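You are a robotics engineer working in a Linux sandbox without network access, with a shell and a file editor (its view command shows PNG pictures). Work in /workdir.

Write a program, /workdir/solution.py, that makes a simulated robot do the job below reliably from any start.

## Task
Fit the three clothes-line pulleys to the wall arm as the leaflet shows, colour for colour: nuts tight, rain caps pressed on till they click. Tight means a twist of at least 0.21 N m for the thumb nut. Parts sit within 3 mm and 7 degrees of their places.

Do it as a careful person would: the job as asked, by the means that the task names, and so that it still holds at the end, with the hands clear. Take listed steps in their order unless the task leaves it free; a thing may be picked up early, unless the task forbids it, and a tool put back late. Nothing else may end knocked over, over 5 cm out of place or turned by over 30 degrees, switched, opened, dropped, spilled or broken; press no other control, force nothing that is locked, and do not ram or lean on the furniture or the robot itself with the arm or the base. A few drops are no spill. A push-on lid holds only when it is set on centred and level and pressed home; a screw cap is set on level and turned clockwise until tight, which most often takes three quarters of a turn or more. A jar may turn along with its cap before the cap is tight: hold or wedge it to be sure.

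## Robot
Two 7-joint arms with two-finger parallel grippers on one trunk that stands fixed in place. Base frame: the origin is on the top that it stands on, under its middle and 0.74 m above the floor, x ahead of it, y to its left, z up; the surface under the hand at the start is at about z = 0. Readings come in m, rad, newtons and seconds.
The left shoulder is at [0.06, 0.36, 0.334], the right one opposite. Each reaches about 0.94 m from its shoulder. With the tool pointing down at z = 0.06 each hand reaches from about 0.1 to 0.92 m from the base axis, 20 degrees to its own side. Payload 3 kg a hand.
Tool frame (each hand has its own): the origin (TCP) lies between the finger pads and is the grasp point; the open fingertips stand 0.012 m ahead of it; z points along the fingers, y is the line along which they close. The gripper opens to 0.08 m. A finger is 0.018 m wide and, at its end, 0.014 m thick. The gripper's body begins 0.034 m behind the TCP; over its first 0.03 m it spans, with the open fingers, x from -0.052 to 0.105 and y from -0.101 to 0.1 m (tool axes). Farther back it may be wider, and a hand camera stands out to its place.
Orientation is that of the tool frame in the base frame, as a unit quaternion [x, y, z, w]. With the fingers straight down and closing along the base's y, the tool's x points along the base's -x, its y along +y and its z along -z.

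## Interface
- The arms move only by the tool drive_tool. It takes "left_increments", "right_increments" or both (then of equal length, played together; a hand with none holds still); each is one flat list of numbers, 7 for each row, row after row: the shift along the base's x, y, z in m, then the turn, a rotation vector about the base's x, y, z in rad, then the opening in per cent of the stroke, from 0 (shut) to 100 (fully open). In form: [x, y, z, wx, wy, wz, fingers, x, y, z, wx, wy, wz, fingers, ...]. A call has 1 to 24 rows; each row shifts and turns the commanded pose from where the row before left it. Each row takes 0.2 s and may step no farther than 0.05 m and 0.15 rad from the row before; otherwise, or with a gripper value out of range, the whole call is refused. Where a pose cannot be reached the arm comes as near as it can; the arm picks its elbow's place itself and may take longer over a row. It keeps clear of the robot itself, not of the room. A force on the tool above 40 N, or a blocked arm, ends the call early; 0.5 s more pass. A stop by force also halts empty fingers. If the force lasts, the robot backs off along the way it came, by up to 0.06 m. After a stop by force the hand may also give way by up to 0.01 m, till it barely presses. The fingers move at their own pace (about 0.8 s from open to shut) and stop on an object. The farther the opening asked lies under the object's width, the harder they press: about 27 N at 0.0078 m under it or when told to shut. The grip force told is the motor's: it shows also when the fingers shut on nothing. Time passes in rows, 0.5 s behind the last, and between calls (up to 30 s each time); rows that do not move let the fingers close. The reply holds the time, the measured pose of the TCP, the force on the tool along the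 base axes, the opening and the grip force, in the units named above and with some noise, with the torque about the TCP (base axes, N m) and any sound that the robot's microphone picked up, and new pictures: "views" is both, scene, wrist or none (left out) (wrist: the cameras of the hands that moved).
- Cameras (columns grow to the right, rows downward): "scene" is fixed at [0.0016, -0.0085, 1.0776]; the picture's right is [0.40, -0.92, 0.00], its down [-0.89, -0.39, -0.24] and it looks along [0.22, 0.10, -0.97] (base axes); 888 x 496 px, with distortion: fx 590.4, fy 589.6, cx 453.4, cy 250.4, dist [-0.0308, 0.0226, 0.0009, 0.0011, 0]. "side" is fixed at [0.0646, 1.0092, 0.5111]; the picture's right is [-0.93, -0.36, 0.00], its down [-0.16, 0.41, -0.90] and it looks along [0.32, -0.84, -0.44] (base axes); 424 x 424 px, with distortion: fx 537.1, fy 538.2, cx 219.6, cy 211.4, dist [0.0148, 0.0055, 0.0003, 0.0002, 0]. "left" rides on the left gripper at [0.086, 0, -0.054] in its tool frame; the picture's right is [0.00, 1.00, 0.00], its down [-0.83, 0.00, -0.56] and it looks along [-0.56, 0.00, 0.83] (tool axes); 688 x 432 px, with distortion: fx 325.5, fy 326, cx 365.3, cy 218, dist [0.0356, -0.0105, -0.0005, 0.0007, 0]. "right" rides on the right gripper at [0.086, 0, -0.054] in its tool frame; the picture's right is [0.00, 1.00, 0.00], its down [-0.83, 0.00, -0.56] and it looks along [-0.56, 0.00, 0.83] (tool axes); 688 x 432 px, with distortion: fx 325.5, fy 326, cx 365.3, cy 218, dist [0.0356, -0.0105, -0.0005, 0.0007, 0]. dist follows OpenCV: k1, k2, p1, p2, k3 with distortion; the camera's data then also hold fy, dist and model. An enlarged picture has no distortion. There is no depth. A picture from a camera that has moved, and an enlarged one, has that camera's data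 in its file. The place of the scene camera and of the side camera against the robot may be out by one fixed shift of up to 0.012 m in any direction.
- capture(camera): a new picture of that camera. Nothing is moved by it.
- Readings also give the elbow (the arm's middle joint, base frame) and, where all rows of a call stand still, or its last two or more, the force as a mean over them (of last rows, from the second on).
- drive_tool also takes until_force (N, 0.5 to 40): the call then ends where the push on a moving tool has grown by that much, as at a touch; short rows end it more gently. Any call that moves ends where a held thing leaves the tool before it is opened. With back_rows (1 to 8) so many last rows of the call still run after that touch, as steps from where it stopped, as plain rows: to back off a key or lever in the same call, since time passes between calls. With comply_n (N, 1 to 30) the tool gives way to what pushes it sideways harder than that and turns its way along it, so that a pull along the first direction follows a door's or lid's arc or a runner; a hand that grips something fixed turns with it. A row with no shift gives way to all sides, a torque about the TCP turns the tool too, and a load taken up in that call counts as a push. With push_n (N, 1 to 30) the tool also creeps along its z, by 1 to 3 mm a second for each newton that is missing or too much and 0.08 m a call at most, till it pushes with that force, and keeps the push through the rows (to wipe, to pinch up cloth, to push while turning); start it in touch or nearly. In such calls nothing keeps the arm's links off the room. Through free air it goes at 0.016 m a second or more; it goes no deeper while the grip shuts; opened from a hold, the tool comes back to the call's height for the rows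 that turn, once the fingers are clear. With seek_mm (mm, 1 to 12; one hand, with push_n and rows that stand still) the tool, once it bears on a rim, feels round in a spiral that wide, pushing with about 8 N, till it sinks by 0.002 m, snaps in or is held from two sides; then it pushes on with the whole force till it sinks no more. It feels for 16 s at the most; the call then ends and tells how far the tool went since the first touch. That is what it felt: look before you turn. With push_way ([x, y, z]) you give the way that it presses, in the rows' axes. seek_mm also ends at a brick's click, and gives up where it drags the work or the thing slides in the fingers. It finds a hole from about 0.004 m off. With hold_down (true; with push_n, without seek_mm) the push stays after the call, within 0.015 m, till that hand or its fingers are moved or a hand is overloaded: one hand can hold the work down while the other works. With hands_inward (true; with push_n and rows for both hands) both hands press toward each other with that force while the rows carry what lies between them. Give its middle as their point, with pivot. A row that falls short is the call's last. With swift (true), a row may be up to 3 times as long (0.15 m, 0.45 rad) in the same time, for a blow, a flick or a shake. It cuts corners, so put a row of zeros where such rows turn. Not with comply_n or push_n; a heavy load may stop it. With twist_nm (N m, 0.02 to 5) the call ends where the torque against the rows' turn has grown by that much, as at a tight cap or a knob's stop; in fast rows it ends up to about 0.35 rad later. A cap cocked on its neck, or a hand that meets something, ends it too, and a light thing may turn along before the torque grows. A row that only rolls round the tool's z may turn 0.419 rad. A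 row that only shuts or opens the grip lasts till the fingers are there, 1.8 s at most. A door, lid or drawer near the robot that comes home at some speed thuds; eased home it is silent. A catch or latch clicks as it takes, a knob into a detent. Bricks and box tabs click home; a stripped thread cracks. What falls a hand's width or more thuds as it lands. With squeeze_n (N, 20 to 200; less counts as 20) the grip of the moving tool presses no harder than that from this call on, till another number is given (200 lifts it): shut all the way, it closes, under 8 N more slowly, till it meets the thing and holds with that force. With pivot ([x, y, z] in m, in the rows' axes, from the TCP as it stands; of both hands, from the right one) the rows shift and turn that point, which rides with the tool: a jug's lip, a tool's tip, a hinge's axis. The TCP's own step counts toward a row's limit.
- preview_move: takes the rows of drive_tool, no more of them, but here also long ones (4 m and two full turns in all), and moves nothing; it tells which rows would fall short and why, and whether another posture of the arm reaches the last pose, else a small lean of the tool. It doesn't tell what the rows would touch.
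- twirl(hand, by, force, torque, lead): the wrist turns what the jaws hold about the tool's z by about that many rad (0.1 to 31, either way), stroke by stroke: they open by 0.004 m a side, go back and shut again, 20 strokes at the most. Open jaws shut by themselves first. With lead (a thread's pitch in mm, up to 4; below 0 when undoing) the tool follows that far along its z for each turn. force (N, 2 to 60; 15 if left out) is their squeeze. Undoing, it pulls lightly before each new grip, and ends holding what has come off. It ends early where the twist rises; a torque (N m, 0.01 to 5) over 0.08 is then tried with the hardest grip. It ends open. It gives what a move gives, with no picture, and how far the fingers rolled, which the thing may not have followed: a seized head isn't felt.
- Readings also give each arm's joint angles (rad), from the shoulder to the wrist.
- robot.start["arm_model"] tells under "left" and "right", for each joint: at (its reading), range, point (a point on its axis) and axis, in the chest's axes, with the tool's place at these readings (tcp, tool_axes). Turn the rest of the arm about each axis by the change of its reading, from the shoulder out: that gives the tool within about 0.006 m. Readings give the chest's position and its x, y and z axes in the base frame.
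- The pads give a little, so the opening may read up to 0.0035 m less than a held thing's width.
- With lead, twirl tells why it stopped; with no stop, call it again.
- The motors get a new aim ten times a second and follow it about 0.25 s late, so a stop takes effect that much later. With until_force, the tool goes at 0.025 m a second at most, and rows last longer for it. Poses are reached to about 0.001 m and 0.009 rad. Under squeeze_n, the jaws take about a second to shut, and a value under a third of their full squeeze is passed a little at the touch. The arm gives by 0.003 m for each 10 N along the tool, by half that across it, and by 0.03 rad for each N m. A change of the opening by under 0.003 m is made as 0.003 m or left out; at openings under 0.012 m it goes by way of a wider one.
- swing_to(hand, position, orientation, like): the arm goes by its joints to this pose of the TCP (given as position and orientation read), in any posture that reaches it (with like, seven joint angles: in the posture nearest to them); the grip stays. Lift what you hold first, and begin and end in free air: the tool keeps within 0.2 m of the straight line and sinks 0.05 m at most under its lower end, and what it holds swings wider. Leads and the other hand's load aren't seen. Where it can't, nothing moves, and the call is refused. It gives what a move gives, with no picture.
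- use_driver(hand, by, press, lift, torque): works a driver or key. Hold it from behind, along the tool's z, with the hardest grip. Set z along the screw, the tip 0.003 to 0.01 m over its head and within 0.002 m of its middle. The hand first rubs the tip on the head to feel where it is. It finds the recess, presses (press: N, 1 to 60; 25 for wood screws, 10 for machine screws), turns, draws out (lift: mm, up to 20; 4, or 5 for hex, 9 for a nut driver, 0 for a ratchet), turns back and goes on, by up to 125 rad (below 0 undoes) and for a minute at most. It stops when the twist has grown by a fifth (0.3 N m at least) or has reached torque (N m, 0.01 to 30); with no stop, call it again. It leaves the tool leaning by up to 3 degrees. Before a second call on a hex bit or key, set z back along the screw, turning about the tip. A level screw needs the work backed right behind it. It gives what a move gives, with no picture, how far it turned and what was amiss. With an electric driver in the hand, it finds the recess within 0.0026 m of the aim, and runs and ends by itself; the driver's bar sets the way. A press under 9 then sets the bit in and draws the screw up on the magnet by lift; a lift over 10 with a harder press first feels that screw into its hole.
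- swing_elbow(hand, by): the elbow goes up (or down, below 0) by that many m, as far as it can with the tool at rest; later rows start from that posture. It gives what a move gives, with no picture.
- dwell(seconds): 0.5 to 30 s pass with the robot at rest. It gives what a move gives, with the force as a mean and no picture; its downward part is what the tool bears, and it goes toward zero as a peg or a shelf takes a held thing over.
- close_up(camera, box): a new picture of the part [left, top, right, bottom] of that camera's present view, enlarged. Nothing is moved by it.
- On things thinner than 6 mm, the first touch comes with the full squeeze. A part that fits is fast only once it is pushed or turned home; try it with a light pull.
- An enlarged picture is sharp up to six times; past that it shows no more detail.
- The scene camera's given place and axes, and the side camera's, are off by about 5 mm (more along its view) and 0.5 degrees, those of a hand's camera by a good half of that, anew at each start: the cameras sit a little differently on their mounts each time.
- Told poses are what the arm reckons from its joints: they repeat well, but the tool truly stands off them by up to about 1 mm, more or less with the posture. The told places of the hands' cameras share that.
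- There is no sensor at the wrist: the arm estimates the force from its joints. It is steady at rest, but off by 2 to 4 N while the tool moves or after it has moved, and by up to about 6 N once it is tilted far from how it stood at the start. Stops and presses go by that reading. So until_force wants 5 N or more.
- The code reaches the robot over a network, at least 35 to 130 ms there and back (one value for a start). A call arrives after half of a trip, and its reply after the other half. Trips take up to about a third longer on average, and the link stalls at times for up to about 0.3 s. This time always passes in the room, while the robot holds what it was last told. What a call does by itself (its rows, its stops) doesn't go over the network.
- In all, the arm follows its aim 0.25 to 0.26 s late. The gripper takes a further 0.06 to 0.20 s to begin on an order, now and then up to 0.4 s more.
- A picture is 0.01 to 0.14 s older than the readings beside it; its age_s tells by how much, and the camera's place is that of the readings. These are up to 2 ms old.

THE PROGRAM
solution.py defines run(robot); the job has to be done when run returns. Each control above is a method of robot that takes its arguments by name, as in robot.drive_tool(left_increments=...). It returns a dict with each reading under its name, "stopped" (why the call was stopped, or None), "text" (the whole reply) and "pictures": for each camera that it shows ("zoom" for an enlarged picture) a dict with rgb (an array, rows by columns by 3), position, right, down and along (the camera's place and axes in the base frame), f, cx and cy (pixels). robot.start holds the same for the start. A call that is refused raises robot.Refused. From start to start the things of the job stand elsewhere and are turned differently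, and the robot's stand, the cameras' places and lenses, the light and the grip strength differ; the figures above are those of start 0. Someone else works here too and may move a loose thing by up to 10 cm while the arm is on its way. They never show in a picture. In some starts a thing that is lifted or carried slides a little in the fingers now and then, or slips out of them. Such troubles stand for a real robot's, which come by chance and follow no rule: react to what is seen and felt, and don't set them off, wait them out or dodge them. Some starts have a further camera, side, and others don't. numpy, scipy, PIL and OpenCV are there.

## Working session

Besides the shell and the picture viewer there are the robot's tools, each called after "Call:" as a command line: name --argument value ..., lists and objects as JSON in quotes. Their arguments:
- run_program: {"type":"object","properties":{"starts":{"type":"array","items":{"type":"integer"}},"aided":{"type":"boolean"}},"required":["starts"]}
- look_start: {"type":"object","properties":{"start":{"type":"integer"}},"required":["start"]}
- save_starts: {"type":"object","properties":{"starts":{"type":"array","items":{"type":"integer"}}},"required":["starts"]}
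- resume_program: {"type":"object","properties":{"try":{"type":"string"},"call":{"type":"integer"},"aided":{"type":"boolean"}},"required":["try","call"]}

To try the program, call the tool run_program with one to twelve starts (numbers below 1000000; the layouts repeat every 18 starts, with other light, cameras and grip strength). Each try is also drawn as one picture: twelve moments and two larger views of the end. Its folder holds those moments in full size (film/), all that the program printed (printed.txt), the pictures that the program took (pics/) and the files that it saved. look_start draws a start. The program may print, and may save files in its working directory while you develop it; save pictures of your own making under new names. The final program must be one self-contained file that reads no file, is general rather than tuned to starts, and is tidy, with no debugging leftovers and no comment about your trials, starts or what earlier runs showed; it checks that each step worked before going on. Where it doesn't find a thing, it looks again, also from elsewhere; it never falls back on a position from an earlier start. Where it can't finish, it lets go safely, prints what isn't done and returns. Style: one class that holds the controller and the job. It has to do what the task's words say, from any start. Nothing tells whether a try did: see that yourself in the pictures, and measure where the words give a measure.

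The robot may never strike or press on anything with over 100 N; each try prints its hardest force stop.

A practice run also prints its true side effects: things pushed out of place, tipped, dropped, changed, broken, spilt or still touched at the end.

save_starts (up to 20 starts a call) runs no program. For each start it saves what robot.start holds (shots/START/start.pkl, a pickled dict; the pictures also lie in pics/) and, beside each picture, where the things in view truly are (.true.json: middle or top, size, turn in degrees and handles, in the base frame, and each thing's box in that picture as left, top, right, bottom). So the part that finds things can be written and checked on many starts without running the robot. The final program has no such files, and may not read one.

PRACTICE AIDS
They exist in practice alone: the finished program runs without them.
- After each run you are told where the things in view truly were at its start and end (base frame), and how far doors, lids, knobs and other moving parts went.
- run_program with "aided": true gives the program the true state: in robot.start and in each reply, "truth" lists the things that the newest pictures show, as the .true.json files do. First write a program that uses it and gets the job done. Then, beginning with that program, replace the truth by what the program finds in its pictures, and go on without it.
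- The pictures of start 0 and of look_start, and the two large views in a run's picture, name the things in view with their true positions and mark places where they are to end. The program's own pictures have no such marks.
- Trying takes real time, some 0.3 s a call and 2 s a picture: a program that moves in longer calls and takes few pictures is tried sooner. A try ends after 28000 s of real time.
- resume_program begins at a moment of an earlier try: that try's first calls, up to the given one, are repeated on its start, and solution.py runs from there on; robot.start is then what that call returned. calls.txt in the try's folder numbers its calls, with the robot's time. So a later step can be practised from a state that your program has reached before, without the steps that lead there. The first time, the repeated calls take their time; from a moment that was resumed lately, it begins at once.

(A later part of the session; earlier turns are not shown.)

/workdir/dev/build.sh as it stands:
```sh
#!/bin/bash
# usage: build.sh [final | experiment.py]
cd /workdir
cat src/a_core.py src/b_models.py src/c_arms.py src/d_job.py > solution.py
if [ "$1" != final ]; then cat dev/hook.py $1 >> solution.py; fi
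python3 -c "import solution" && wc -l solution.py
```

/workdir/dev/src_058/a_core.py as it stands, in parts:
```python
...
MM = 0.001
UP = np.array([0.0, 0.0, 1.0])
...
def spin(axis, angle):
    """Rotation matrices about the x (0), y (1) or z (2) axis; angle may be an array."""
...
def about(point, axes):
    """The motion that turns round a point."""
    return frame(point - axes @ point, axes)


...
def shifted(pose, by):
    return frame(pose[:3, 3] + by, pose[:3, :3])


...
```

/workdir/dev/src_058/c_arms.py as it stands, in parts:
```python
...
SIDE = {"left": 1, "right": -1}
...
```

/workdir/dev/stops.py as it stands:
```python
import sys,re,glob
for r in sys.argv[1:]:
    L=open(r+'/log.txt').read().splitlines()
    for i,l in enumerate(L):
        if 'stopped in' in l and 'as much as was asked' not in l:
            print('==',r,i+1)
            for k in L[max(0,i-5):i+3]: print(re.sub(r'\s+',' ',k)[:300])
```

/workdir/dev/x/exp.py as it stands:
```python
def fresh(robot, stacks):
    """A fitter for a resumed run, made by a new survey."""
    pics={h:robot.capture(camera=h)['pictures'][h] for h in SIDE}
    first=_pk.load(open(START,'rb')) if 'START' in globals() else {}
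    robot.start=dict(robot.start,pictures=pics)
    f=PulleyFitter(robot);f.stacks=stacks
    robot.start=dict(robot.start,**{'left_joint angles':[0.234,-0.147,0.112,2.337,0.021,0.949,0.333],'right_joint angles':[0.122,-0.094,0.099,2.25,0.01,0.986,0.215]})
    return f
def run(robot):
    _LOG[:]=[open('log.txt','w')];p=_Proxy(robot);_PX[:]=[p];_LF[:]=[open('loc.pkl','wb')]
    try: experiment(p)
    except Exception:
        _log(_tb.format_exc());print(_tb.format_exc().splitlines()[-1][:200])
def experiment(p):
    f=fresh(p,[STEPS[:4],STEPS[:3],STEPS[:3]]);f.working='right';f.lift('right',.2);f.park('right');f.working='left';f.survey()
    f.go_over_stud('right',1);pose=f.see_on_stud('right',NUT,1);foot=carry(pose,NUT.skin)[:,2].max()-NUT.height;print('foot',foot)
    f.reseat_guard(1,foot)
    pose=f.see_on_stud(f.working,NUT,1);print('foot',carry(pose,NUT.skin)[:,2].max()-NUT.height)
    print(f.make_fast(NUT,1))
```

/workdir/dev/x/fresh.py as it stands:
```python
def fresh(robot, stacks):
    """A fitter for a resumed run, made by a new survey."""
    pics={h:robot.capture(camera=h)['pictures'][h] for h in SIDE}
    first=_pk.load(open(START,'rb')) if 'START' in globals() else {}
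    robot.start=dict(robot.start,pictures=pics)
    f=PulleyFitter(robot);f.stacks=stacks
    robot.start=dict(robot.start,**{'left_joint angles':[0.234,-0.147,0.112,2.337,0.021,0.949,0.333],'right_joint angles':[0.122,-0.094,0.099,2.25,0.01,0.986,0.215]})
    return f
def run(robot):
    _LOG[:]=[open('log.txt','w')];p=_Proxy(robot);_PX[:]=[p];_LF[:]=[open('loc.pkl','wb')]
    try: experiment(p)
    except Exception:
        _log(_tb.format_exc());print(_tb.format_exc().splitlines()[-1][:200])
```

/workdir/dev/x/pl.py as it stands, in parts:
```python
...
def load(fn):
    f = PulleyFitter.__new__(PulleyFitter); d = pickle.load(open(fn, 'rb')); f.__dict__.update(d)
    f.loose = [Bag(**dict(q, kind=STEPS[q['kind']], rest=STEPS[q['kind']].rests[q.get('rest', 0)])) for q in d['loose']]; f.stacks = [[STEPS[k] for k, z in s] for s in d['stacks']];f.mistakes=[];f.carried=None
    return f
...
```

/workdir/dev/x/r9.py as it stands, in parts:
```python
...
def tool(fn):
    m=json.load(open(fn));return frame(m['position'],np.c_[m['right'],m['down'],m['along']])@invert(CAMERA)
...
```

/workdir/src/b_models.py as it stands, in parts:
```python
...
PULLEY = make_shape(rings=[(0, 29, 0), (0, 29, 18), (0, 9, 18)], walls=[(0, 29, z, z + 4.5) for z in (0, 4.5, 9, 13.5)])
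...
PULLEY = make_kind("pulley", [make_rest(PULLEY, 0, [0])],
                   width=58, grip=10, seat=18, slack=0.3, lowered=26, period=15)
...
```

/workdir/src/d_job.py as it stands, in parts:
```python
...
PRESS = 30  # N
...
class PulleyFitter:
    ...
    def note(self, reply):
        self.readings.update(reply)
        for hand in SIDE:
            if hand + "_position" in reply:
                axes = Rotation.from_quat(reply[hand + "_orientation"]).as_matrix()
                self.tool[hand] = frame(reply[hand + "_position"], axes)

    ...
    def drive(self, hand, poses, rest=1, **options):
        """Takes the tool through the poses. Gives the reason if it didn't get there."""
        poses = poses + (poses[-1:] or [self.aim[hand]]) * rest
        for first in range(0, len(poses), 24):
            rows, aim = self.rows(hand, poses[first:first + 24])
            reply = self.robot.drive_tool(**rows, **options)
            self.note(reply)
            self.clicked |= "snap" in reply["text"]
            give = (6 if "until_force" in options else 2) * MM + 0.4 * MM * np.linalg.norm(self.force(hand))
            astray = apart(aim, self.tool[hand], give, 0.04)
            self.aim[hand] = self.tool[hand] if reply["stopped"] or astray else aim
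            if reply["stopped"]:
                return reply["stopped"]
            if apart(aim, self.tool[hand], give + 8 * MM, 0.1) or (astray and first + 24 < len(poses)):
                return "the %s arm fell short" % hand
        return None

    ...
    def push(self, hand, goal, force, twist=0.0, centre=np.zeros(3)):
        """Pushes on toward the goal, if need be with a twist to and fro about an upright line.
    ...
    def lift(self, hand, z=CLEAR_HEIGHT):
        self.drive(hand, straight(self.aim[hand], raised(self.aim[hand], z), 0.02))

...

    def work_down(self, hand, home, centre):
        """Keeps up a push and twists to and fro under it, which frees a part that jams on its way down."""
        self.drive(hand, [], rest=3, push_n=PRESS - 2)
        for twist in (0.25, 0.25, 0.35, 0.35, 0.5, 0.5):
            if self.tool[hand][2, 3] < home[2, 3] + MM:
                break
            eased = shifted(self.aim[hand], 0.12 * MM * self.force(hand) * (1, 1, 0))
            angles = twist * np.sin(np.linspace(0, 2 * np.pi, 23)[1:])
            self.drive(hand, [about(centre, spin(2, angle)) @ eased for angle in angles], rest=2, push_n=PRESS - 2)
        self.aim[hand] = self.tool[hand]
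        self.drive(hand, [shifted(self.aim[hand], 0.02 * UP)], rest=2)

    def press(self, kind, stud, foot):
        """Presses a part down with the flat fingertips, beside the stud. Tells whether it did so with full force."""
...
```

View /workdir/dev/m.png

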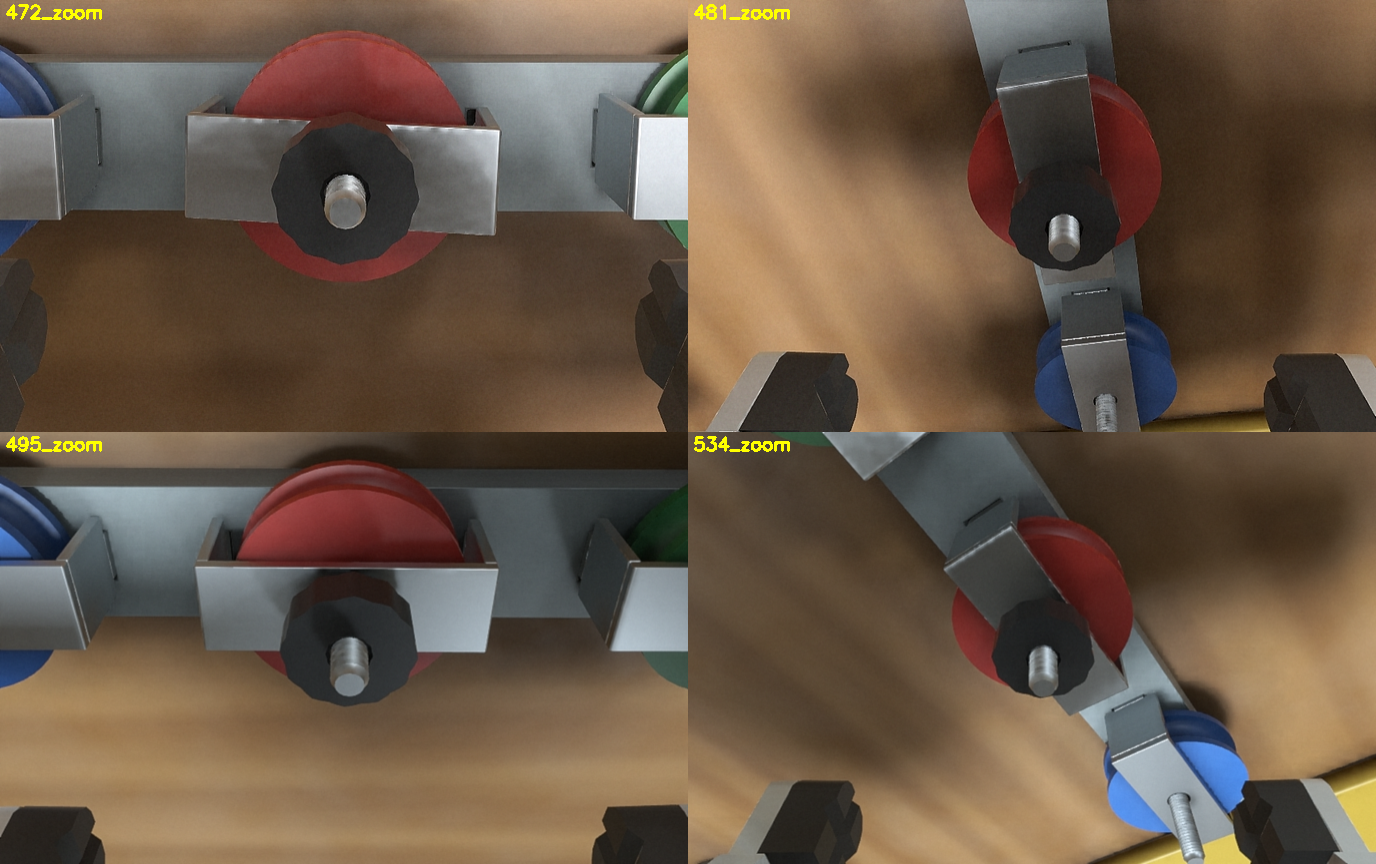

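```bash
cd /workdir; python3 dev/stops.py runs/0{36,41,49,52}_* 2>&1 | cut -c1-220 | tail -12; for r in 057_start40012 058_start50013; do echo $r; awk '$1>=75 {printf "%s%.1f%s ",($1%20==0?"["$1"]":""),$2-p,($4=="drive_tool"?"":"*")} {p=$2}' runs/$r/calls.txt | sed -E 's/(0\.[78] ){6,}/TW /g; s/0\.[01]\* /*/g'; echo; done
```

```text
 #488 t927 r n2 d[0. 0. 0.] w0.00 g0 {'push_n': 8, 'seek_mm': 3, 'push_way': [0, 0, -1]} -> [281. 170.1 75.4] F [-0.4, -0.6, 1.5] Tz 0.07 gap 15.1 28.8 stopped in row 2 (right hand): it sank and bears again, or is held f
< thread_on True
> let_go (right) [2766/82]
== runs/052_start30013 483
 #239 t458 r n2 d[ -0.5 0. -15. ] w0.00 g100 -> [185.7 -94.5 58.9] F [0.6, -0.4, 1.7] Tz 0.16 gap 79.8 0.1 
 #240 t461 r n8 d[ 0. 0. -25.] w0.00 g100 {'until_force': 8} -> [185.7 -94.5 34.3] F [0.4, -0.7, 2.7] Tz 0.15 gap 79.8 0.1 
 #241 t462 r n2 d[0. 0. 0.] w0.00 g0 {'squeeze_n': 30} -> [185.7 -94.5 34.3] F [0.4, -0.7, 2.6] Tz 0.16 gap 69.7 24.7 
> put (right, 2) [1097/56]
> line_up (right, 2) [1097/56]
 #242 t464 r n19 d[ 98.6 140.1 82.3] w-1.56 g0 -> [185.6 -94.2 112.6] F [1.7, -0.6, 2.3] Tz -0.04 gap 0.2 0.1 stopped in row 4 (right hand): the held thing left the tool; the commanded pose is now the measured one 
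> withdraw () [1100/56]
> let_go (right) [1100/56]
057_start40012
0.2* 1.4 2.5 5.0 1.2 [80]1.6 1.6 **7.6* 4.8 *1.1 2.2 1.8 5.3 *0.2* 1.4 *0.2* 1.4 2.6 3.5 1.2 [100]1.6 1.2 **2.0 3.4 1.2 3.0 1.2 4.6 1.5 1.6 **4.4* 4.4 *1.1 2.2 1.9 [120]4.1 **1.4 2.4 3.6 1.2 1.6 1.2 **4.1 5.6 2.6 3.6 1.1 5.4 1.2 4.7 1.5 [140]1.6 **8.1 2.6 *3.0 *1.1 2.2 1.4 4.8 **1.5 2.4 3.8 1.6 1.6 1.3 [160]**3.1 3.3 1.2 5.4 1.2 4.1 1.5 1.6 **5.4 0.2* 4.8 *1.1 2.2 1.7 4.4 [180]*0.2* 1.5 2.4 2.4 3.0 1.6 1.6 0.9 **1.8* 4.0 *1.1 2.2 1.4 4.6 **[200]1.7 2.4 2.6 2.9 1.7 1.5 1.0 **1.7* 4.0 *1.1 2.2 1.7 4.5 *0.2* 1.7 *[220]0.2* 1.7 2.4 2.4 3.0 0.9 1.6 1.6 1.0 **4.9* 2.9 *1.1 2.2 1.2 4.7 *0.2* [240]1.8 2.1 3.9 1.2 1.6 1.5 1.4 **6.7 1.0 3.4 1.3 5.2 1.2 3.8 1.4 5.2 1.1 3.8 [260]1.2 5.2 1.2 3.7 1.4 5.2 1.2 3.8 1.1 5.2 1.2 3.8 1.3 5.2 1.2 3.9 1.4 5.2 1.2 3.8 [280]1.3 4.0 TW 1.6 0.7 1.2 1.4 1.4 *[300]*3.6* 4.0 *1.1 2.2 1.2 3.9 *0.2* 1.9 2.4 2.1 1.2 1.3 1.9 **6.8 1.0 [320]3.4 1.1 5.2 1.2 3.8 1.2 5.2 1.1 3.8 1.2 5.2 1.2 3.8 1.3 5.2 1.2 3.8 1.2 5.2 1.2 [340]3.7 1.9 5.2 1.2 3.8 1.1 5.2 1.2 3.8 1.4 3.7 1.6 TW 1.6 1.5 [360]0.8 0.8 0.8 0.7 0.8 1.2 1.4 1.4 **2.6* 3.2 *1.1 2.2 1.2 3.0 *0.2* 1.9 [380]2.6 2.2 1.2 1.3 1.4 **6.6 0.8 3.4 1.4 5.2 1.1 3.9 1.4 5.2 1.2 3.7 1.2 5.2 [400]1.2 3.8 1.3 5.2 1.2 3.8 1.4 5.1 1.4 3.9 1.4 5.2 1.2 3.7 1.2 5.2 1.2 3.7 1.4 4.6 [420]TW 1.4 1.4 1.4 **7.3* [440]5.1 *1.2 2.2 1.2 5.1 **2.1 2.8 3.2 0.9 2.2 1.2 1.3 **2.4 2.0 4.7 [460]1.2 1.6 **5.4* 4.4 *1.1 2.2 1.2 4.3 *0.2* 1.9 2.4 3.2 1.0 1.6 1.4 1.4 [480]**2.2 2.0 4.1 1.2 1.7 **2.8* 3.6 *1.2 2.1 1.4 3.5 *0.2* 2.0 2.4 [500]3.1 1.0 1.6 1.4 1.6 **2.3 5.2 
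058_start50013
1.3 2.4 5.0 1.2 1.6 [80]1.4 **8.1* 4.8 *1.3 2.2 1.4 5.3 *0.2* 1.4 2.4 4.0 1.2 1.6 1.2 **[100]2.0 3.8 1.2 2.9 1.2 4.7 1.6 1.6 *0.2* 4.8* 4.7 *1.2 2.1 2.2 3.9 *0.2* 1.4 [120]2.6 3.5 1.2 1.6 1.2 **3.8 5.5 3.0 3.4 1.2 5.4 1.2 4.3 1.6 1.6 **7.5 [140]3.0 *3.0 *1.2 2.2 1.7 5.1 *0.2* 1.4 2.4 3.6 1.2 1.6 1.2 **2.9 3.4 [160]1.2 5.4 1.2 4.0 1.7 1.5 **5.7 *5.1 *1.1 2.2 1.7 4.4 *0.2* 1.6 2.4 [180]2.6 3.0 1.2 1.6 1.0 **2.1* 3.6 *1.2 2.2 1.4 0.6* 4.0 3.8 1.1 1.8 5.5 1.6 [200]3.8 *6.6* 7.3* 2.4 *1.2 2.2 1.4 2.6 *0.2* 1.7 2.4 2.3 3.0 1.2 1.6 1.0 *[220]*5.5 *4.8 *1.1 2.2 1.2 0.8* 4.0 3.7 1.2 1.8 5.4 1.4 3.8 *6.5* 7.0* 3.4 [240]*1.2 2.2 1.9 3.4 *0.2* 1.8 2.4 2.6 3.0 1.6 1.6 1.0 **9.0 *4.2 *[260]1.0 2.2 1.4 4.9 *0.2* 1.7 2.6 2.2 1.8 1.4 1.4 **6.5 1.0 3.4 1.6 5.2 1.2 [280]3.7 1.4 5.2 1.2 3.8 1.2 5.2 1.4 3.8 1.4 5.1 1.2 3.8 1.4 5.2 1.2 3.8 1.4 5.2 1.2 [300]3.8 1.4 5.2 1.1 3.8 1.4 4.0 TW 0.9 0.7 1.6 [320]0.8 1.1 1.4 1.4 **3.5* 4.2 *1.1 2.2 1.2 4.1 *0.2* 1.8 2.6 2.2 1.6 1.4 [340]1.4 0.2* *6.8 1.0 3.3 1.4 5.2 1.2 3.8 1.2 5.2 1.2 3.7 1.2 5.2 1.2 3.8 1.4 5.2 [360]1.2 3.8 1.4 5.1 1.2 3.8 1.4 5.2 1.2 3.8 1.4 4.6 1.2 3.3 1.4 3.0 0.8 0.8 0.8 1.5 [380]TW 1.9 1.4 1.4 **2.0* 3.4 *1.2 2.2 [400]1.2 3.2 *0.2* 1.9 2.6 2.2 1.6 1.4 1.4 **6.8 0.7 3.4 1.2 5.2 1.2 3.8 1.2 [420]5.2 1.2 3.8 1.3 5.2 1.2 3.8 1.4 5.2 1.2 3.8 1.4 5.2 1.1 3.8 1.4 5.2 1.2 3.8 1.2 [440]5.2 1.2 3.8 1.2 4.5 1.2 3.4 1.4 3.8 TW [460]0.8 0.9 1.5 1.2 1.4 1.6 **7.0* 3.2 *1.2 2.2 1.4 5.3 *0.2* 1.8 2.4 3.2 [480]1.0 1.6 1.4 1.4 **2.9* 4.8 *1.0 2.2 1.2 4.6 **1.6 2.6 3.2 1.0 1.6 [500]1.2 1.6 **2.3 2.0 4.3 1.2 1.7 **2.6* 4.0 *1.1 2.2 1.6 3.8 *0.2* [520]2.1 2.4 3.2 1.2 1.4 1.6 **2.0 5.4 
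```

```bash
cd /workdir; cat runs/0{36,41,49,52}_*/log.txt | grep "stopped in" | grep -v "until_force\|seek_mm" | sed 's/.*stopped in row [0-9]* ([a-z]* hand): //' | cut -c1-70 | sed 's/[0-9.]\+/N/g' | sort | uniq -c; grep -n -B3 -A2 "stopped in" runs/0{36,41,49,52}_*/log.txt | grep -v "until_force\|seek_mm" | grep "stopped in" | grep -v "held thing" | cut -c1-260 | head; echo; python3 - <<'E'
import glob,pickle,numpy as np
n=0
for fn in sorted(glob.glob('/workdir/runs/0[345][169 2]_*/rec.pkl')):
    L=[]
    with open(fn,'rb') as F:
        while True:
            try: L.append(pickle.load(F))
            except Exception: break
    for a,b in zip(L,L[1:]):
        if b[1]=='drive_tool' and 'time' in a[3]:
            h='left' if 'left_increments' in b[2] else 'right'
            if len(b[2][h+'_increments'])==7 and abs(b[2][h+'_increments'][5]+.045)<.002 and b[3]['time']-a[3]['time']>1.25:
                n+=1
                if n<9: print(fn[14:28],b[0],round(b[3]['time']-a[3]['time'],1),b[3][h+'_contact_force'],b[3][h+'_wrist_torque'],b[3][h+'_finger_gap'],b[3]['stopped'])
print(n)
E
```

```text
     12 the held thing left the tool; the commanded pose is now the measured o

036_start73/re 276 1.6 [-2.6, -0.1, -0.6] [-0.25, -0.14, 0.23] 0.0287 None
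036_start75/re 284 1.6 [-0.7, -1.7, -2.2] [0.18, -0.12, 0.05] 0.0291 None
036_start75/re 358 1.6 [0.4, -1.5, -1.9] [0.24, 0.17, 0.06] 0.0287 None
036_start75/re 437 1.6 [2.2, -0.2, -0.6] [0.18, 0.15, -0.04] 0.0285 None
036_start76/re 357 1.5 [1.0, -0.8, 0.7] [0.07, 0.08, 0.07] 0.0292 None
036_start76/re 359 1.5 [0.4, 0.1, -0.2] [-0.01, -0.03, 0.09] 0.0292 None
036_start77/re 294 1.6 [0.0, -1.3, 1.4] [-0.01, 0.02, 0.29] 0.0289 None
036_start77/re 375 1.6 [0.8, -0.1, 0.8] [0.08, -0.17, 0.27] 0.0288 None
114
```

```bash
cd /workdir; for r in 057_start40009 058_start50007; do echo $r; awk '$1>=75 && $1<=200 {printf "%s%.1f%s ",($1%10==0?"["$1"]":""),$2-p,($4=="drive_tool"?"":"*")} {p=$2}' runs/$r/calls.txt | sed -E 's/0\.[012]\* /*/g'; echo; done; sed -n '97,106p' runs/058_start50013/calls.txt | tr '\n' ';'; echo; grep -A12 "^> press" runs/056_start30005/log.txt | cut -c1-190
```

```text
057_start40009
1.1 2.1 1.2 4.5 *[80]*1.4 2.3 5.1 1.1 1.6 1.5 **12.1 [90]1.3 *3.5 *1.0 2.2 1.7 4.6 **[100]1.4 2.3 3.4 1.2 1.5 1.2 **4.3 5.5 [110]1.9 3.3 1.2 5.3 1.2 4.5 1.6 1.5 **[120]10.0 2.0 *3.0 *1.1 2.1 1.7 5.5 1.1 [130]**1.4 2.3 3.3 1.2 1.5 1.1 **[140]2.3 3.2 1.1 5.4 1.1 4.3 1.5 1.6 **[150]3.3* 5.4 1.0 *1.1 2.1 1.4 5.4 **[160]1.4 2.4 3.9 1.2 1.5 1.2 **3.5 3.7 [170]1.2 1.3 1.2 4.5 1.6 1.5 **5.8 *[180]4.6 *1.2 2.1 1.7 4.2 **1.7 2.3 [190]2.4 2.9 1.0 1.1 1.6 0.9 **1.5* 4.1 [200]*
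058_start50007
2.2 1.7 5.2 *0.3* [80]1.5 2.6 3.2 1.4 1.5 1.7 **2.7 3.0 [90]1.3 5.4 5.5 5.4 5.4 5.5 5.4 1.3 2.7 1.5 [100]1.6 0.3* *1.6 2.8 1.4 5.4 5.5 5.5 5.4 [110]5.5 5.4 1.2 2.6 1.5 1.8 **1.5 2.9 [120]1.4 5.4 5.4 5.5 5.5 5.5 5.4 1.2 2.7 2.0 [130]1.6 0.4* *1.6 3.0 1.3 5.4 5.5 5.5 5.4 [140]5.5 5.5 1.2 2.7 1.5 1.8 **1.6 2.7 [150]1.3 5.4 5.5 5.4 5.5 5.5 5.5 1.2 1.5 1.3 [160]1.6 **1.6 2.8 1.2 5.5 5.4 5.5 5.4 [170]5.5 5.5 1.2 2.9 1.5 1.6 **1.7 2.8 [180]1.2 5.5 5.4 5.5 5.5 5.4 5.4 1.3 4.7 1.6 [190]1.7 **1.3 3.9 1.2 5.6 5.5 5.4 5.5 [200]5.9 
97 189.2 s drive_tool;98 189.2 s close_up;99 189.3 s capture;100 191.3 s drive_tool;101 195.1 s drive_tool;102 196.3 s drive_tool;103 199.2 s drive_tool;104 200.4 s drive_tool;105 205.1 s drive_tool;106 206.7 s drive_tool;
> press (pulley, 0, 0.0297) [2/1]
   #1 t224 r n3 d[-0.9 -1.2  0.4] w0.12 g30  -> [359.2 237.1 114.9] F [-0.3, 0.9, -1.9] Tz -0.09 gap 23.8 0.1  
   #2 t228 r n15 d[  0.    0.  -53.3] w0.00 g30 {'until_force': 15} -> [359.2 237.3  62. ] F [-1.4, 0.9, 3.8] Tz 0.13 gap 23.8 0.1  
   #3 t229 r n3 d[0. 0. 0.] w0.00 g30 {'push_n': 28} -> [359.6 238.3  58.8] F [-6.4, -7.7, 25.8] Tz -0.03 gap 23.8 0.0  
   #4 t234 r n24 d[-0.8 -0.9  0. ] w0.00 g30 {'push_n': 28} -> [358.9 238.5  58.4] F [-2.8, -7.7, 28.2] Tz -0.08 gap 23.8 0.1  
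   #5 t240 r n24 d[-0.3 -0.9  0. ] w0.00 g30 {'push_n': 28} -> [358.8 238.3  47.5] F [-3.9, -4.6, 27.7] Tz -0.11 gap 23.8 0.1  
   #6 t241 r n3 d[ 0.  0. 20.] w0.00 g30  -> [357.7 235.2  53.7] F [-0.2, 1.7, -1.6] Tz -0.06 gap 23.8 0.1  
   #7 t245 r n24 d[  0.9   2.  -23.7] w0.00 g30 {'until_force': 30} -> [358.  236.9  47.6] F [-1.2, 1.8, 2.7] Tz -0.06 gap 23.8 0.0 stopped in row 19 (right hand): the force on the tool chan
   #8 t247 r n5 d[ 0.   0.  67.4] w0.00 g30  -> [358.2 235.7 114.9] F [0.0, 0.3, -2.0] Tz -0.08 gap 23.8 0.1  
< press True
> make_fast (pulley, 0) [85/1]
> see_on_stud (right, pulley, 0) [85/1]
   #9 t248 r n2 d[0. 0. 0.] w0.00 g100  -> [358.1 235.7 114.7] F [0.3, 0.2, -2.2] Tz -0.08 gap 80.0 0.0  
--
> press (pulley, 0, 0.0184) [89/1]
   #12 t251 r n2 d[0.8 0.8 0. ] w0.00 g30  -> [359.2 236.1 114.9] F [0.5, 0.8, -1.9] Tz 0.08 gap 23.8 0.1  
   #13 t255 r n18 d[  0.    0.  -64.6] w0.00 g30 {'until_force': 15} -> [359.3 236.8  50.4] F [-1.3, 0.6, 2.0] Tz 0.04 gap 23.8 0.1  
   #14 t260 r n24 d[  0.    0.  -20.4] w0.00 g30 {'until_force': 30} -> [359.5 237.7  47.5] F [-0.8, 1.1, 3.4] Tz 0.06 gap 23.8 0.2 stopped in row 21 (right hand): the force on the tool chan
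   #15 t262 r n5 d[ 0.   0.  67.5] w0.00 g30  -> [359.5 236.3 115. ] F [-2.0, 1.2, -0.4] Tz 0.09 gap 23.8 0.2  
< press True
> see_on_stud (right, pulley, 0) [116/2]
   #16 t263 r n2 d[0. 0. 0.] w0.00 g100  -> [359.5 236.3 114.9] F [-0.2, 0.6, 0.4] Tz 0.16 gap 79.5 0.1  
   #17 close_up [155, 98, 568, 357] P3 
   #18 capture  P4 
     locate measure_arm [343.3 138.8  -1.3  -0.    0.  -98.9] share 0.91 L3
     locate see_on_stud [358.5 237.5  17.   -0.1  -0.2 -98.9] share 0.88 L4
< see_on_stud [ 0.2 -0.3 18.4  0.1 -0.2  0. ]
```

```bash
cd /workdir; python3 - <<'E'
p='src/d_job.py';s=open(p).read()
old=s[s.index("    def work_down(self"):s.index("        self.aim[hand] = self.tool[hand]\n        self.drive(hand, [shifted(self.aim[hand], 0.02 * UP)], rest=2)")]
s=s.replace(old,'''    def work_down(self, hand, home, centre):
        """Keeps up a push and twists to and fro under it, which frees a part that jams on its way down.
        The push grows step by step, as the hand shoots on when the part comes free."""
        for force, twist in ((10, 0.25), (14, 0.25), (18, 0.35), (22, 0.35), (25, 0.5), (28, 0.35), (28, 0.5)):
            self.drive(hand, [], rest=3, push_n=force)
            eased = shifted(self.aim[hand], 0.12 * MM * self.force(hand) * (1, 1, 0))
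            angles = twist * np.sin(np.linspace(0, 2 * np.pi, 23)[1:])
            self.drive(hand, [about(centre, spin(2, angle)) @ eased for angle in angles], rest=2, push_n=force)
            if self.tool[hand][2, 3] < home[2, 3] + MM:
                break
''')
open(p,'w').write(s)
E
sed -n '166,173p' runs/057_start40009/calls.txt | tr '\n' ';'
cat dev/x/fresh.py > dev/x/exp.py; cat >> dev/x/exp.py <<'E'
def experiment(p):
    f=fresh(p,[[],[],[]]);h=min(SIDE,key=lambda h:f.tool[h][2,3]);f.working=h;f.opening[h]=.024
    home=shifted(f.tool[h],(.048-f.tool[h][2,3])*UP);f.work_down(h,home,home[:3,3]);f.push(h,shifted(home,-.018*UP),PRESS);f.lift(h)
E
dev/build.sh dev/x/exp.py
```

```text
166 321.7 s close_up;167 321.8 s capture;168 325.3 s drive_tool;169 329.0 s drive_tool;170 330.2 s drive_tool;171 331.5 s drive_tool;172 332.7 s drive_tool;173 337.2 s drive_tool;1613 solution.py
```

Call:
resume_program --try "057_start40009" --call 169

```text
start 40009: the program ran to its end; ended at 343 s after 7 calls; force stops 0; side effects: none; picture: runs/061_start40009/film.png
truly, at the start (base frame, m): wall arm middle [0.289, 0.106, 0.034], turned -91.0 degrees; axle bush middle [0.193, 0.352, 0.016], turned -83.0 degrees; green pulley middle [0.365, 0.461, 0.013], turned -83.0 degrees; line guard middle [0.192, -0.136, 0.02], turned -3.0 degrees; axle bush middle [0.284, 0.363, 0.016], turned -83.0 degrees; red pulley middle [0.182, 0.439, 0.013], turned -83.0 degrees; line guard middle [0.291, -0.141, 0.02], turned -3.0 degrees; axle bush middle [0.375, 0.375, 0.016], turned -83.0 degrees; blue pulley middle [0.273, 0.45, 0.013], turned -83.0 degrees; line guard middle [0.39, -0.146, 0.02], turned -3.0 degrees; thumb nut middle [0.196, -0.196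, 0.011], turned -93.0 degrees; rain cap middle [0.194, -0.25, 0.013], turned -93.0 degrees; thumb nut middle [0.288, -0.201, 0.011], turned -93.0 degrees; rain cap middle [0.286, -0.255, 0.013], turned -93.0 degrees; thumb nut middle [0.38, -0.205, 0.011], turned -93.0 degrees; rain cap middle [0.377, -0.259, 0.013], turned -93.0 degrees
truly, at the end (base frame, m): wall arm middle [0.289, 0.106, 0.034], turned -91.0 degrees; axle bush middle [0.286, -0.019, 0.026], turned -113.0 degrees; green pulley middle [0.291, 0.182, 0.027], turned -174.0 degrees; line guard middle [0.192, -0.136, 0.02], turned -3.0 degrees; axle bush middle [0.288, 0.081, 0.026], turned 170.0 degrees; red pulley middle [0.289, 0.081, 0.027], turned -99.0 degrees; line guard middle [0.291, -0.141, 0.02], turned -3.0 degrees; axle bush middle [0.29, 0.181, 0.026], turned -144.0 degrees; blue pulley middle [0.286, -0.019, 0.027], turned 170.0 degrees; line guard middle [0.39, -0.146, 0.02], turned -3.0 degrees; thumb nut middle [0.196, -0.196, 0.011], turned -93.0 degrees; rain cap middle [0.194, -0.25, 0.013], turned -93.0 degrees; thumb nut middle [0.288, -0.201, 0.011], turned -93.0 degrees; rain cap middle [0.286, -0.255, 0.013], turned -93.0 degrees; thumb nut middle [0.38, -0.205, 0.011], turned -93.0 degrees; rain cap middle [0.377, -0.259, 0.013], turned -93.0 degrees
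```

```bash
cd /workdir; cut -c1-200 $(ls -d runs/061*)/log.txt; cat > dev/x/exp.py <<'E'
STATE='/workdir/runs/052_start30005/state_104.pkl'
def experiment(f):
    f.note(f.robot.start); f.aim=dict(f.tool); f.working='right'
    print(f.press(PULLEY,0,.0297))
E
dev/build.sh dev/x/exp.py
```

```text
   #1 capture  P1 
   #2 capture  P2 
   #3 t330 l n3 d[0. 0. 0.] w0.00 g30 {'push_n': 10} -> [288.1  80.7  53.3] F [1.2, -1.4, 8.4] Tz 0.05 gap 24.5 0.4  
   #4 t336 l n24 d[ 0.1 -0.2  0. ] w0.00 g30 {'push_n': 10} -> [288.5  80.1  48.9] F [1.0, 0.2, 11.7] Tz 0.04 gap 24.5 0.1  
   #5 t337 l n3 d[ 0.  0. 20.] w0.00 g30  -> [288.   81.6  65.3] F [2.9, -1.8, -2.7] Tz -0.1 gap 24.3 0.0  
   #6 t341 l n24 d[ -0.2  -0.5 -35.3] w0.00 g30 {'until_force': 30} -> [288.1  80.1  48.2] F [0.0, 1.3, 2.3] Tz -0.05 gap 24.5 0.1 stopped in row 19 (left hand): the force on the tool changed by as mu
   #7 t343 l n5 d[ 0.   0.  66.8] w0.00 g30  -> [287.9  81.1 115.1] F [1.6, -0.5, -1.5] Tz -0.03 gap 24.3 0.1  
1601 solution.py
```

Call:
resume_program --try "052_start30005" --call 116

```text
start 30005: the program ran to its end; ended at 275 s after 17 calls; force stops 0; side effects: none; picture: runs/062_start30005/film.png
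truly, at the start (base frame, m): wall arm middle [0.347, 0.163, 0.034], turned -99.0 degrees; axle bush middle [0.181, 0.423, 0.016], turned -88.0 degrees; green pulley middle [0.361, 0.518, 0.013], turned -88.0 degrees; line guard middle [0.194, -0.107, 0.02], turned 0.0 degrees; axle bush middle [0.273, 0.427, 0.016], turned -88.0 degrees; red pulley middle [0.177, 0.51, 0.013], turned -88.0 degrees; line guard middle [0.293, -0.107, 0.02], turned 0.0 degrees; axle bush middle [0.365, 0.431, 0.016], turned -88.0 degrees; blue pulley middle [0.269, 0.514, 0.013], turned -88.0 degrees; line guard middle [0.392, -0.107, 0.02], turned 0.0 degrees; thumb nut middle [0.201, -0.167, 0.011], turned -90.0 degrees; rain cap middle [0.202, -0.221, 0.013], turned -90.0 degrees; thumb nut middle [0.293, -0.167, 0.011], turned -90.0 degrees; rain cap middle [0.294, -0.221, 0.013], turned -90.0 degrees; thumb nut middle [0.385, -0.167, 0.011], turned -90.0 degrees; rain cap middle [0.386, -0.221, 0.013], turned -90.0 degrees
truly, at the end (base frame, m): wall arm middle [0.347, 0.163, 0.034], turned -99.0 degrees; axle bush middle [0.327, 0.04, 0.026], turned -141.0 degrees; green pulley middle [0.358, 0.238, 0.027], turned -135.0 degrees; line guard middle [0.194, -0.107, 0.02], turned 0.0 degrees; axle bush middle [0.343, 0.138, 0.026], turned -141.0 degrees; red pulley middle [0.177, 0.51, 0.013], turned -88.0 degrees; line guard middle [0.293, -0.107, 0.02], turned 0.0 degrees; axle bush middle [0.359, 0.237, 0.026], turned -168.0 degrees; blue pulley middle [0.269, 0.514, 0.013], turned -88.0 degrees; line guard middle [0.392, -0.107, 0.02], turned 0.0 degrees; thumb nut middle [0.201, -0.167, 0.011], turned -90.0 degrees; rain cap middle [0.202, -0.221, 0.013], turned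 -90.0 degrees; thumb nut middle [0.293, -0.167, 0.011], turned -90.0 degrees; rain cap middle [0.294, -0.221, 0.013], turned -90.0 degrees; thumb nut middle [0.385, -0.167, 0.011], turned -90.0 degrees; rain cap middle [0.386, -0.221, 0.013], turned -90.0 degrees
True
```

```bash
cd /workdir; cut -c1-200 $(ls -d runs/062*)/log.txt
```

```text
> press (pulley, 0, 0.0297) [577/1]
   #1 t224 r n3 d[-0.9 -1.2  0.4] w0.12 g30  -> [359.3 237.3 115.3] F [-0.1, 0.2, -0.7] Tz -0.18 gap 23.8 0.1  
   #2 t228 r n15 d[  0.    0.  -53.3] w0.00 g30 {'until_force': 15} -> [358.9 237.5  61.9] F [-2.1, 1.0, 3.8] Tz 0.13 gap 23.8 0.1  
   #3 t229 r n3 d[0. 0. 0.] w0.00 g30 {'push_n': 10} -> [359.5 238.5  58.9] F [-1.7, -1.7, 8.6] Tz -0.01 gap 23.8 0.1  
   #4 t234 r n24 d[-0.2 -0.2  0. ] w0.00 g30 {'push_n': 10} -> [359.1 238.8  58.8] F [-1.1, -1.0, 11.0] Tz -0.06 gap 23.8 0.4  
   #5 t236 r n3 d[0. 0. 0.] w0.00 g30 {'push_n': 14} -> [358.9 239.   58.6] F [-2.2, -2.3, 14.5] Tz -0.03 gap 23.8 0.2  
   #6 t241 r n24 d[-0.3 -0.3  0. ] w0.00 g30 {'push_n': 14} -> [358.7 238.7  58.5] F [-1.0, -0.8, 12.3] Tz -0.01 gap 23.8 0.6  
   #7 t242 r n3 d[0. 0. 0.] w0.00 g30 {'push_n': 18} -> [358.8 238.9  58.4] F [-3.2, -6.1, 19.9] Tz -0.12 gap 23.8 0.4  
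   #8 t248 r n24 d[-0.4 -0.7  0. ] w0.00 g30 {'push_n': 18} -> [358.8 238.7  58.2] F [-0.7, -0.8, 17.5] Tz -0.03 gap 23.8 0.3  
   #9 t249 r n3 d[0. 0. 0.] w0.00 g30 {'push_n': 22} -> [358.9 238.8  58.2] F [-1.7, -3.1, 22.0] Tz -0.02 gap 23.8 0.5  
   #10 t254 r n24 d[-0.2 -0.4  0. ] w0.00 g30 {'push_n': 22} -> [358.7 238.8  58. ] F [-2.4, -2.9, 21.5] Tz -0.06 gap 23.8 0.1  
   #11 t255 r n3 d[0. 0. 0.] w0.00 g30 {'push_n': 25} -> [358.8 238.8  57.9] F [-3.4, -5.2, 25.6] Tz -0.04 gap 23.8 0.5  
   #12 t261 r n24 d[-0.4 -0.6  0. ] w0.00 g30 {'push_n': 25} -> [357.8 238.6  49.1] F [-4.7, -0.6, 24.0] Tz -0.02 gap 23.8 0.1  
   #13 t262 r n3 d[0. 0. 0.] w0.00 g30 {'push_n': 28} -> [357.9 238.7  49. ] F [-5.0, -4.4, 28.2] Tz -0.03 gap 23.8 0.3  
   #14 t268 r n24 d[-0.6 -0.5  0. ] w0.00 g30 {'push_n': 28} -> [358.  238.3  47.8] F [-2.6, -4.7, 28.4] Tz -0.01 gap 23.8 0.9  
   #15 t269 r n3 d[ 0.  0. 20.] w0.00 g30  -> [356.4 235.1  52.6] F [-0.5, 0.4, -1.0] Tz -0.06 gap 23.8 0.0  
   #16 t273 r n24 d[  2.2   2.1 -22.6] w0.00 g30 {'until_force': 30} -> [357.3 236.   47.7] F [-1.9, 0.4, 3.4] Tz 0.05 gap 23.8 0.5 stopped in row 20 (right hand): the force on the tool changed by as 
   #17 t275 r n5 d[ 0.   0.  67.3] w0.00 g30  -> [357.1 234.5 114.3] F [-1.6, 0.6, -2.5] Tz -0.08 gap 23.8 0.0  
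< press True
```

```bash
cd /workdir; sed -i 's/            if self.tool\[hand\]\[2, 3\] < home\[2, 3\] + MM:/            if self.tool[hand][2, 3] < home[2, 3] + 2 * MM:/' src/d_job.py; dev/build.sh final; awk 'length>120' solution.py | wc -l; grep -n "open(\|pickle\|_log" solution.py; diff dev/solution_058.py solution.py | grep '^[<>]' | cut -c1-140; rm -rf dev/src_063; cp -r src dev/src_063
```

```text
1507 solution.py
0
> BEAM_ENDS, BEAM_HALF = (-160 * MM, 155 * MM), 20 * MM  # from its rib to its tip
>         self.levels = [TRAY_FLOOR / 2]  # the heights at which parts are looked for
>         along, across, _ = carry(invert(self.arm), point)
>         if BEAM_ENDS[0] < along < BEAM_ENDS[1] and abs(across) < BEAM_HALF:
>             return BEAM_TOP
<         Parts of the kind that is needed next are also looked for lying."""
>         Parts of the kind that is needed next are also looked for lying and, after a drop, on the beam."""
<             for rest in kind.rests if kind is self.next_kind() else kind.rests[:1]:
<                 poses = [flat(*middle, 2 * MM, yaw) @ rest.pose for yaw in rest.yaws]
>             ways = list(itertools.product(kind.rests, self.levels))
>             for rest, level in ways if kind is self.next_kind() else ways[:1]:
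>                 poses = [flat(*middle, level, yaw) @ rest.pose for yaw in rest.yaws]
>                     floor = self.floor_at(place[:3, 3])
<                     if share > 0.38 and inside(place, 0.015) and abs(place[2, 3] - 2 * MM) < 9 * MM:
<                         place = levelled(place, self.floor_at(place[:3, 3]))
>                     off_level = max(abs(floor - level), abs(place[2, 3] - level))
>                     if share > 0.38 and inside(place, 0.015) and off_level < 9 * MM:
>                         place = levelled(place, floor)
>         places = [part.place for part in self.loose] + [self.on_stud(stud, 0) for stud in range(len(STUDS))]
<                 and all(np.linalg.norm(new.place[:2, 3] - part.place[:2, 3]) > 0.014 for part in self.loose)):
>                 and all(np.linalg.norm(new.place[:2, 3] - place[:2, 3]) > 0.014 for place in places)):
<         """The easiest way to bring a loose part of this kind to one of the studs."""
>         """The easiest way to bring a loose part of this kind to one of the studs.
>         One that lies on the beam is in the way, so it comes first."""
<         return self.best_of(plans)
>         return self.best_of(plan for plan in plans if plan.part.place[2, 3] == BEAM_TOP) or self.best_of(plans)
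<         """Keeps up a push and twists to and fro under it, which frees a part that jams on its way down."""
<         self.drive(hand, [], rest=3, push_n=PRESS - 2)
<         for twist in (0.25, 0.25, 0.35, 0.35, 0.5, 0.5):
<             if self.tool[hand][2, 3] < home[2, 3] + MM:
<                 break
>         """Keeps up a push and twists to and fro under it, which frees a part that jams on its way down.
>         The push grows step by step, as the hand shoots on when the part comes free."""
>         for force, twist in ((10, 0.25), (14, 0.25), (18, 0.35), (22, 0.35), (25, 0.5), (28, 0.35), (28, 0.5)):
>             self.drive(hand, [], rest=3, push_n=force)
<             self.drive(hand, [about(centre, spin(2, angle)) @ eased for angle in angles], rest=2, push_n=PRESS - 2)
>             self.drive(hand, [about(centre, spin(2, angle)) @ eased for angle in angles], rest=2, push_n=force)
>             if self.tool[hand][2, 3] < home[2, 3] + 2 * MM:
>                 break
>                 self.levels[1:] = [BEAM_TOP]
```

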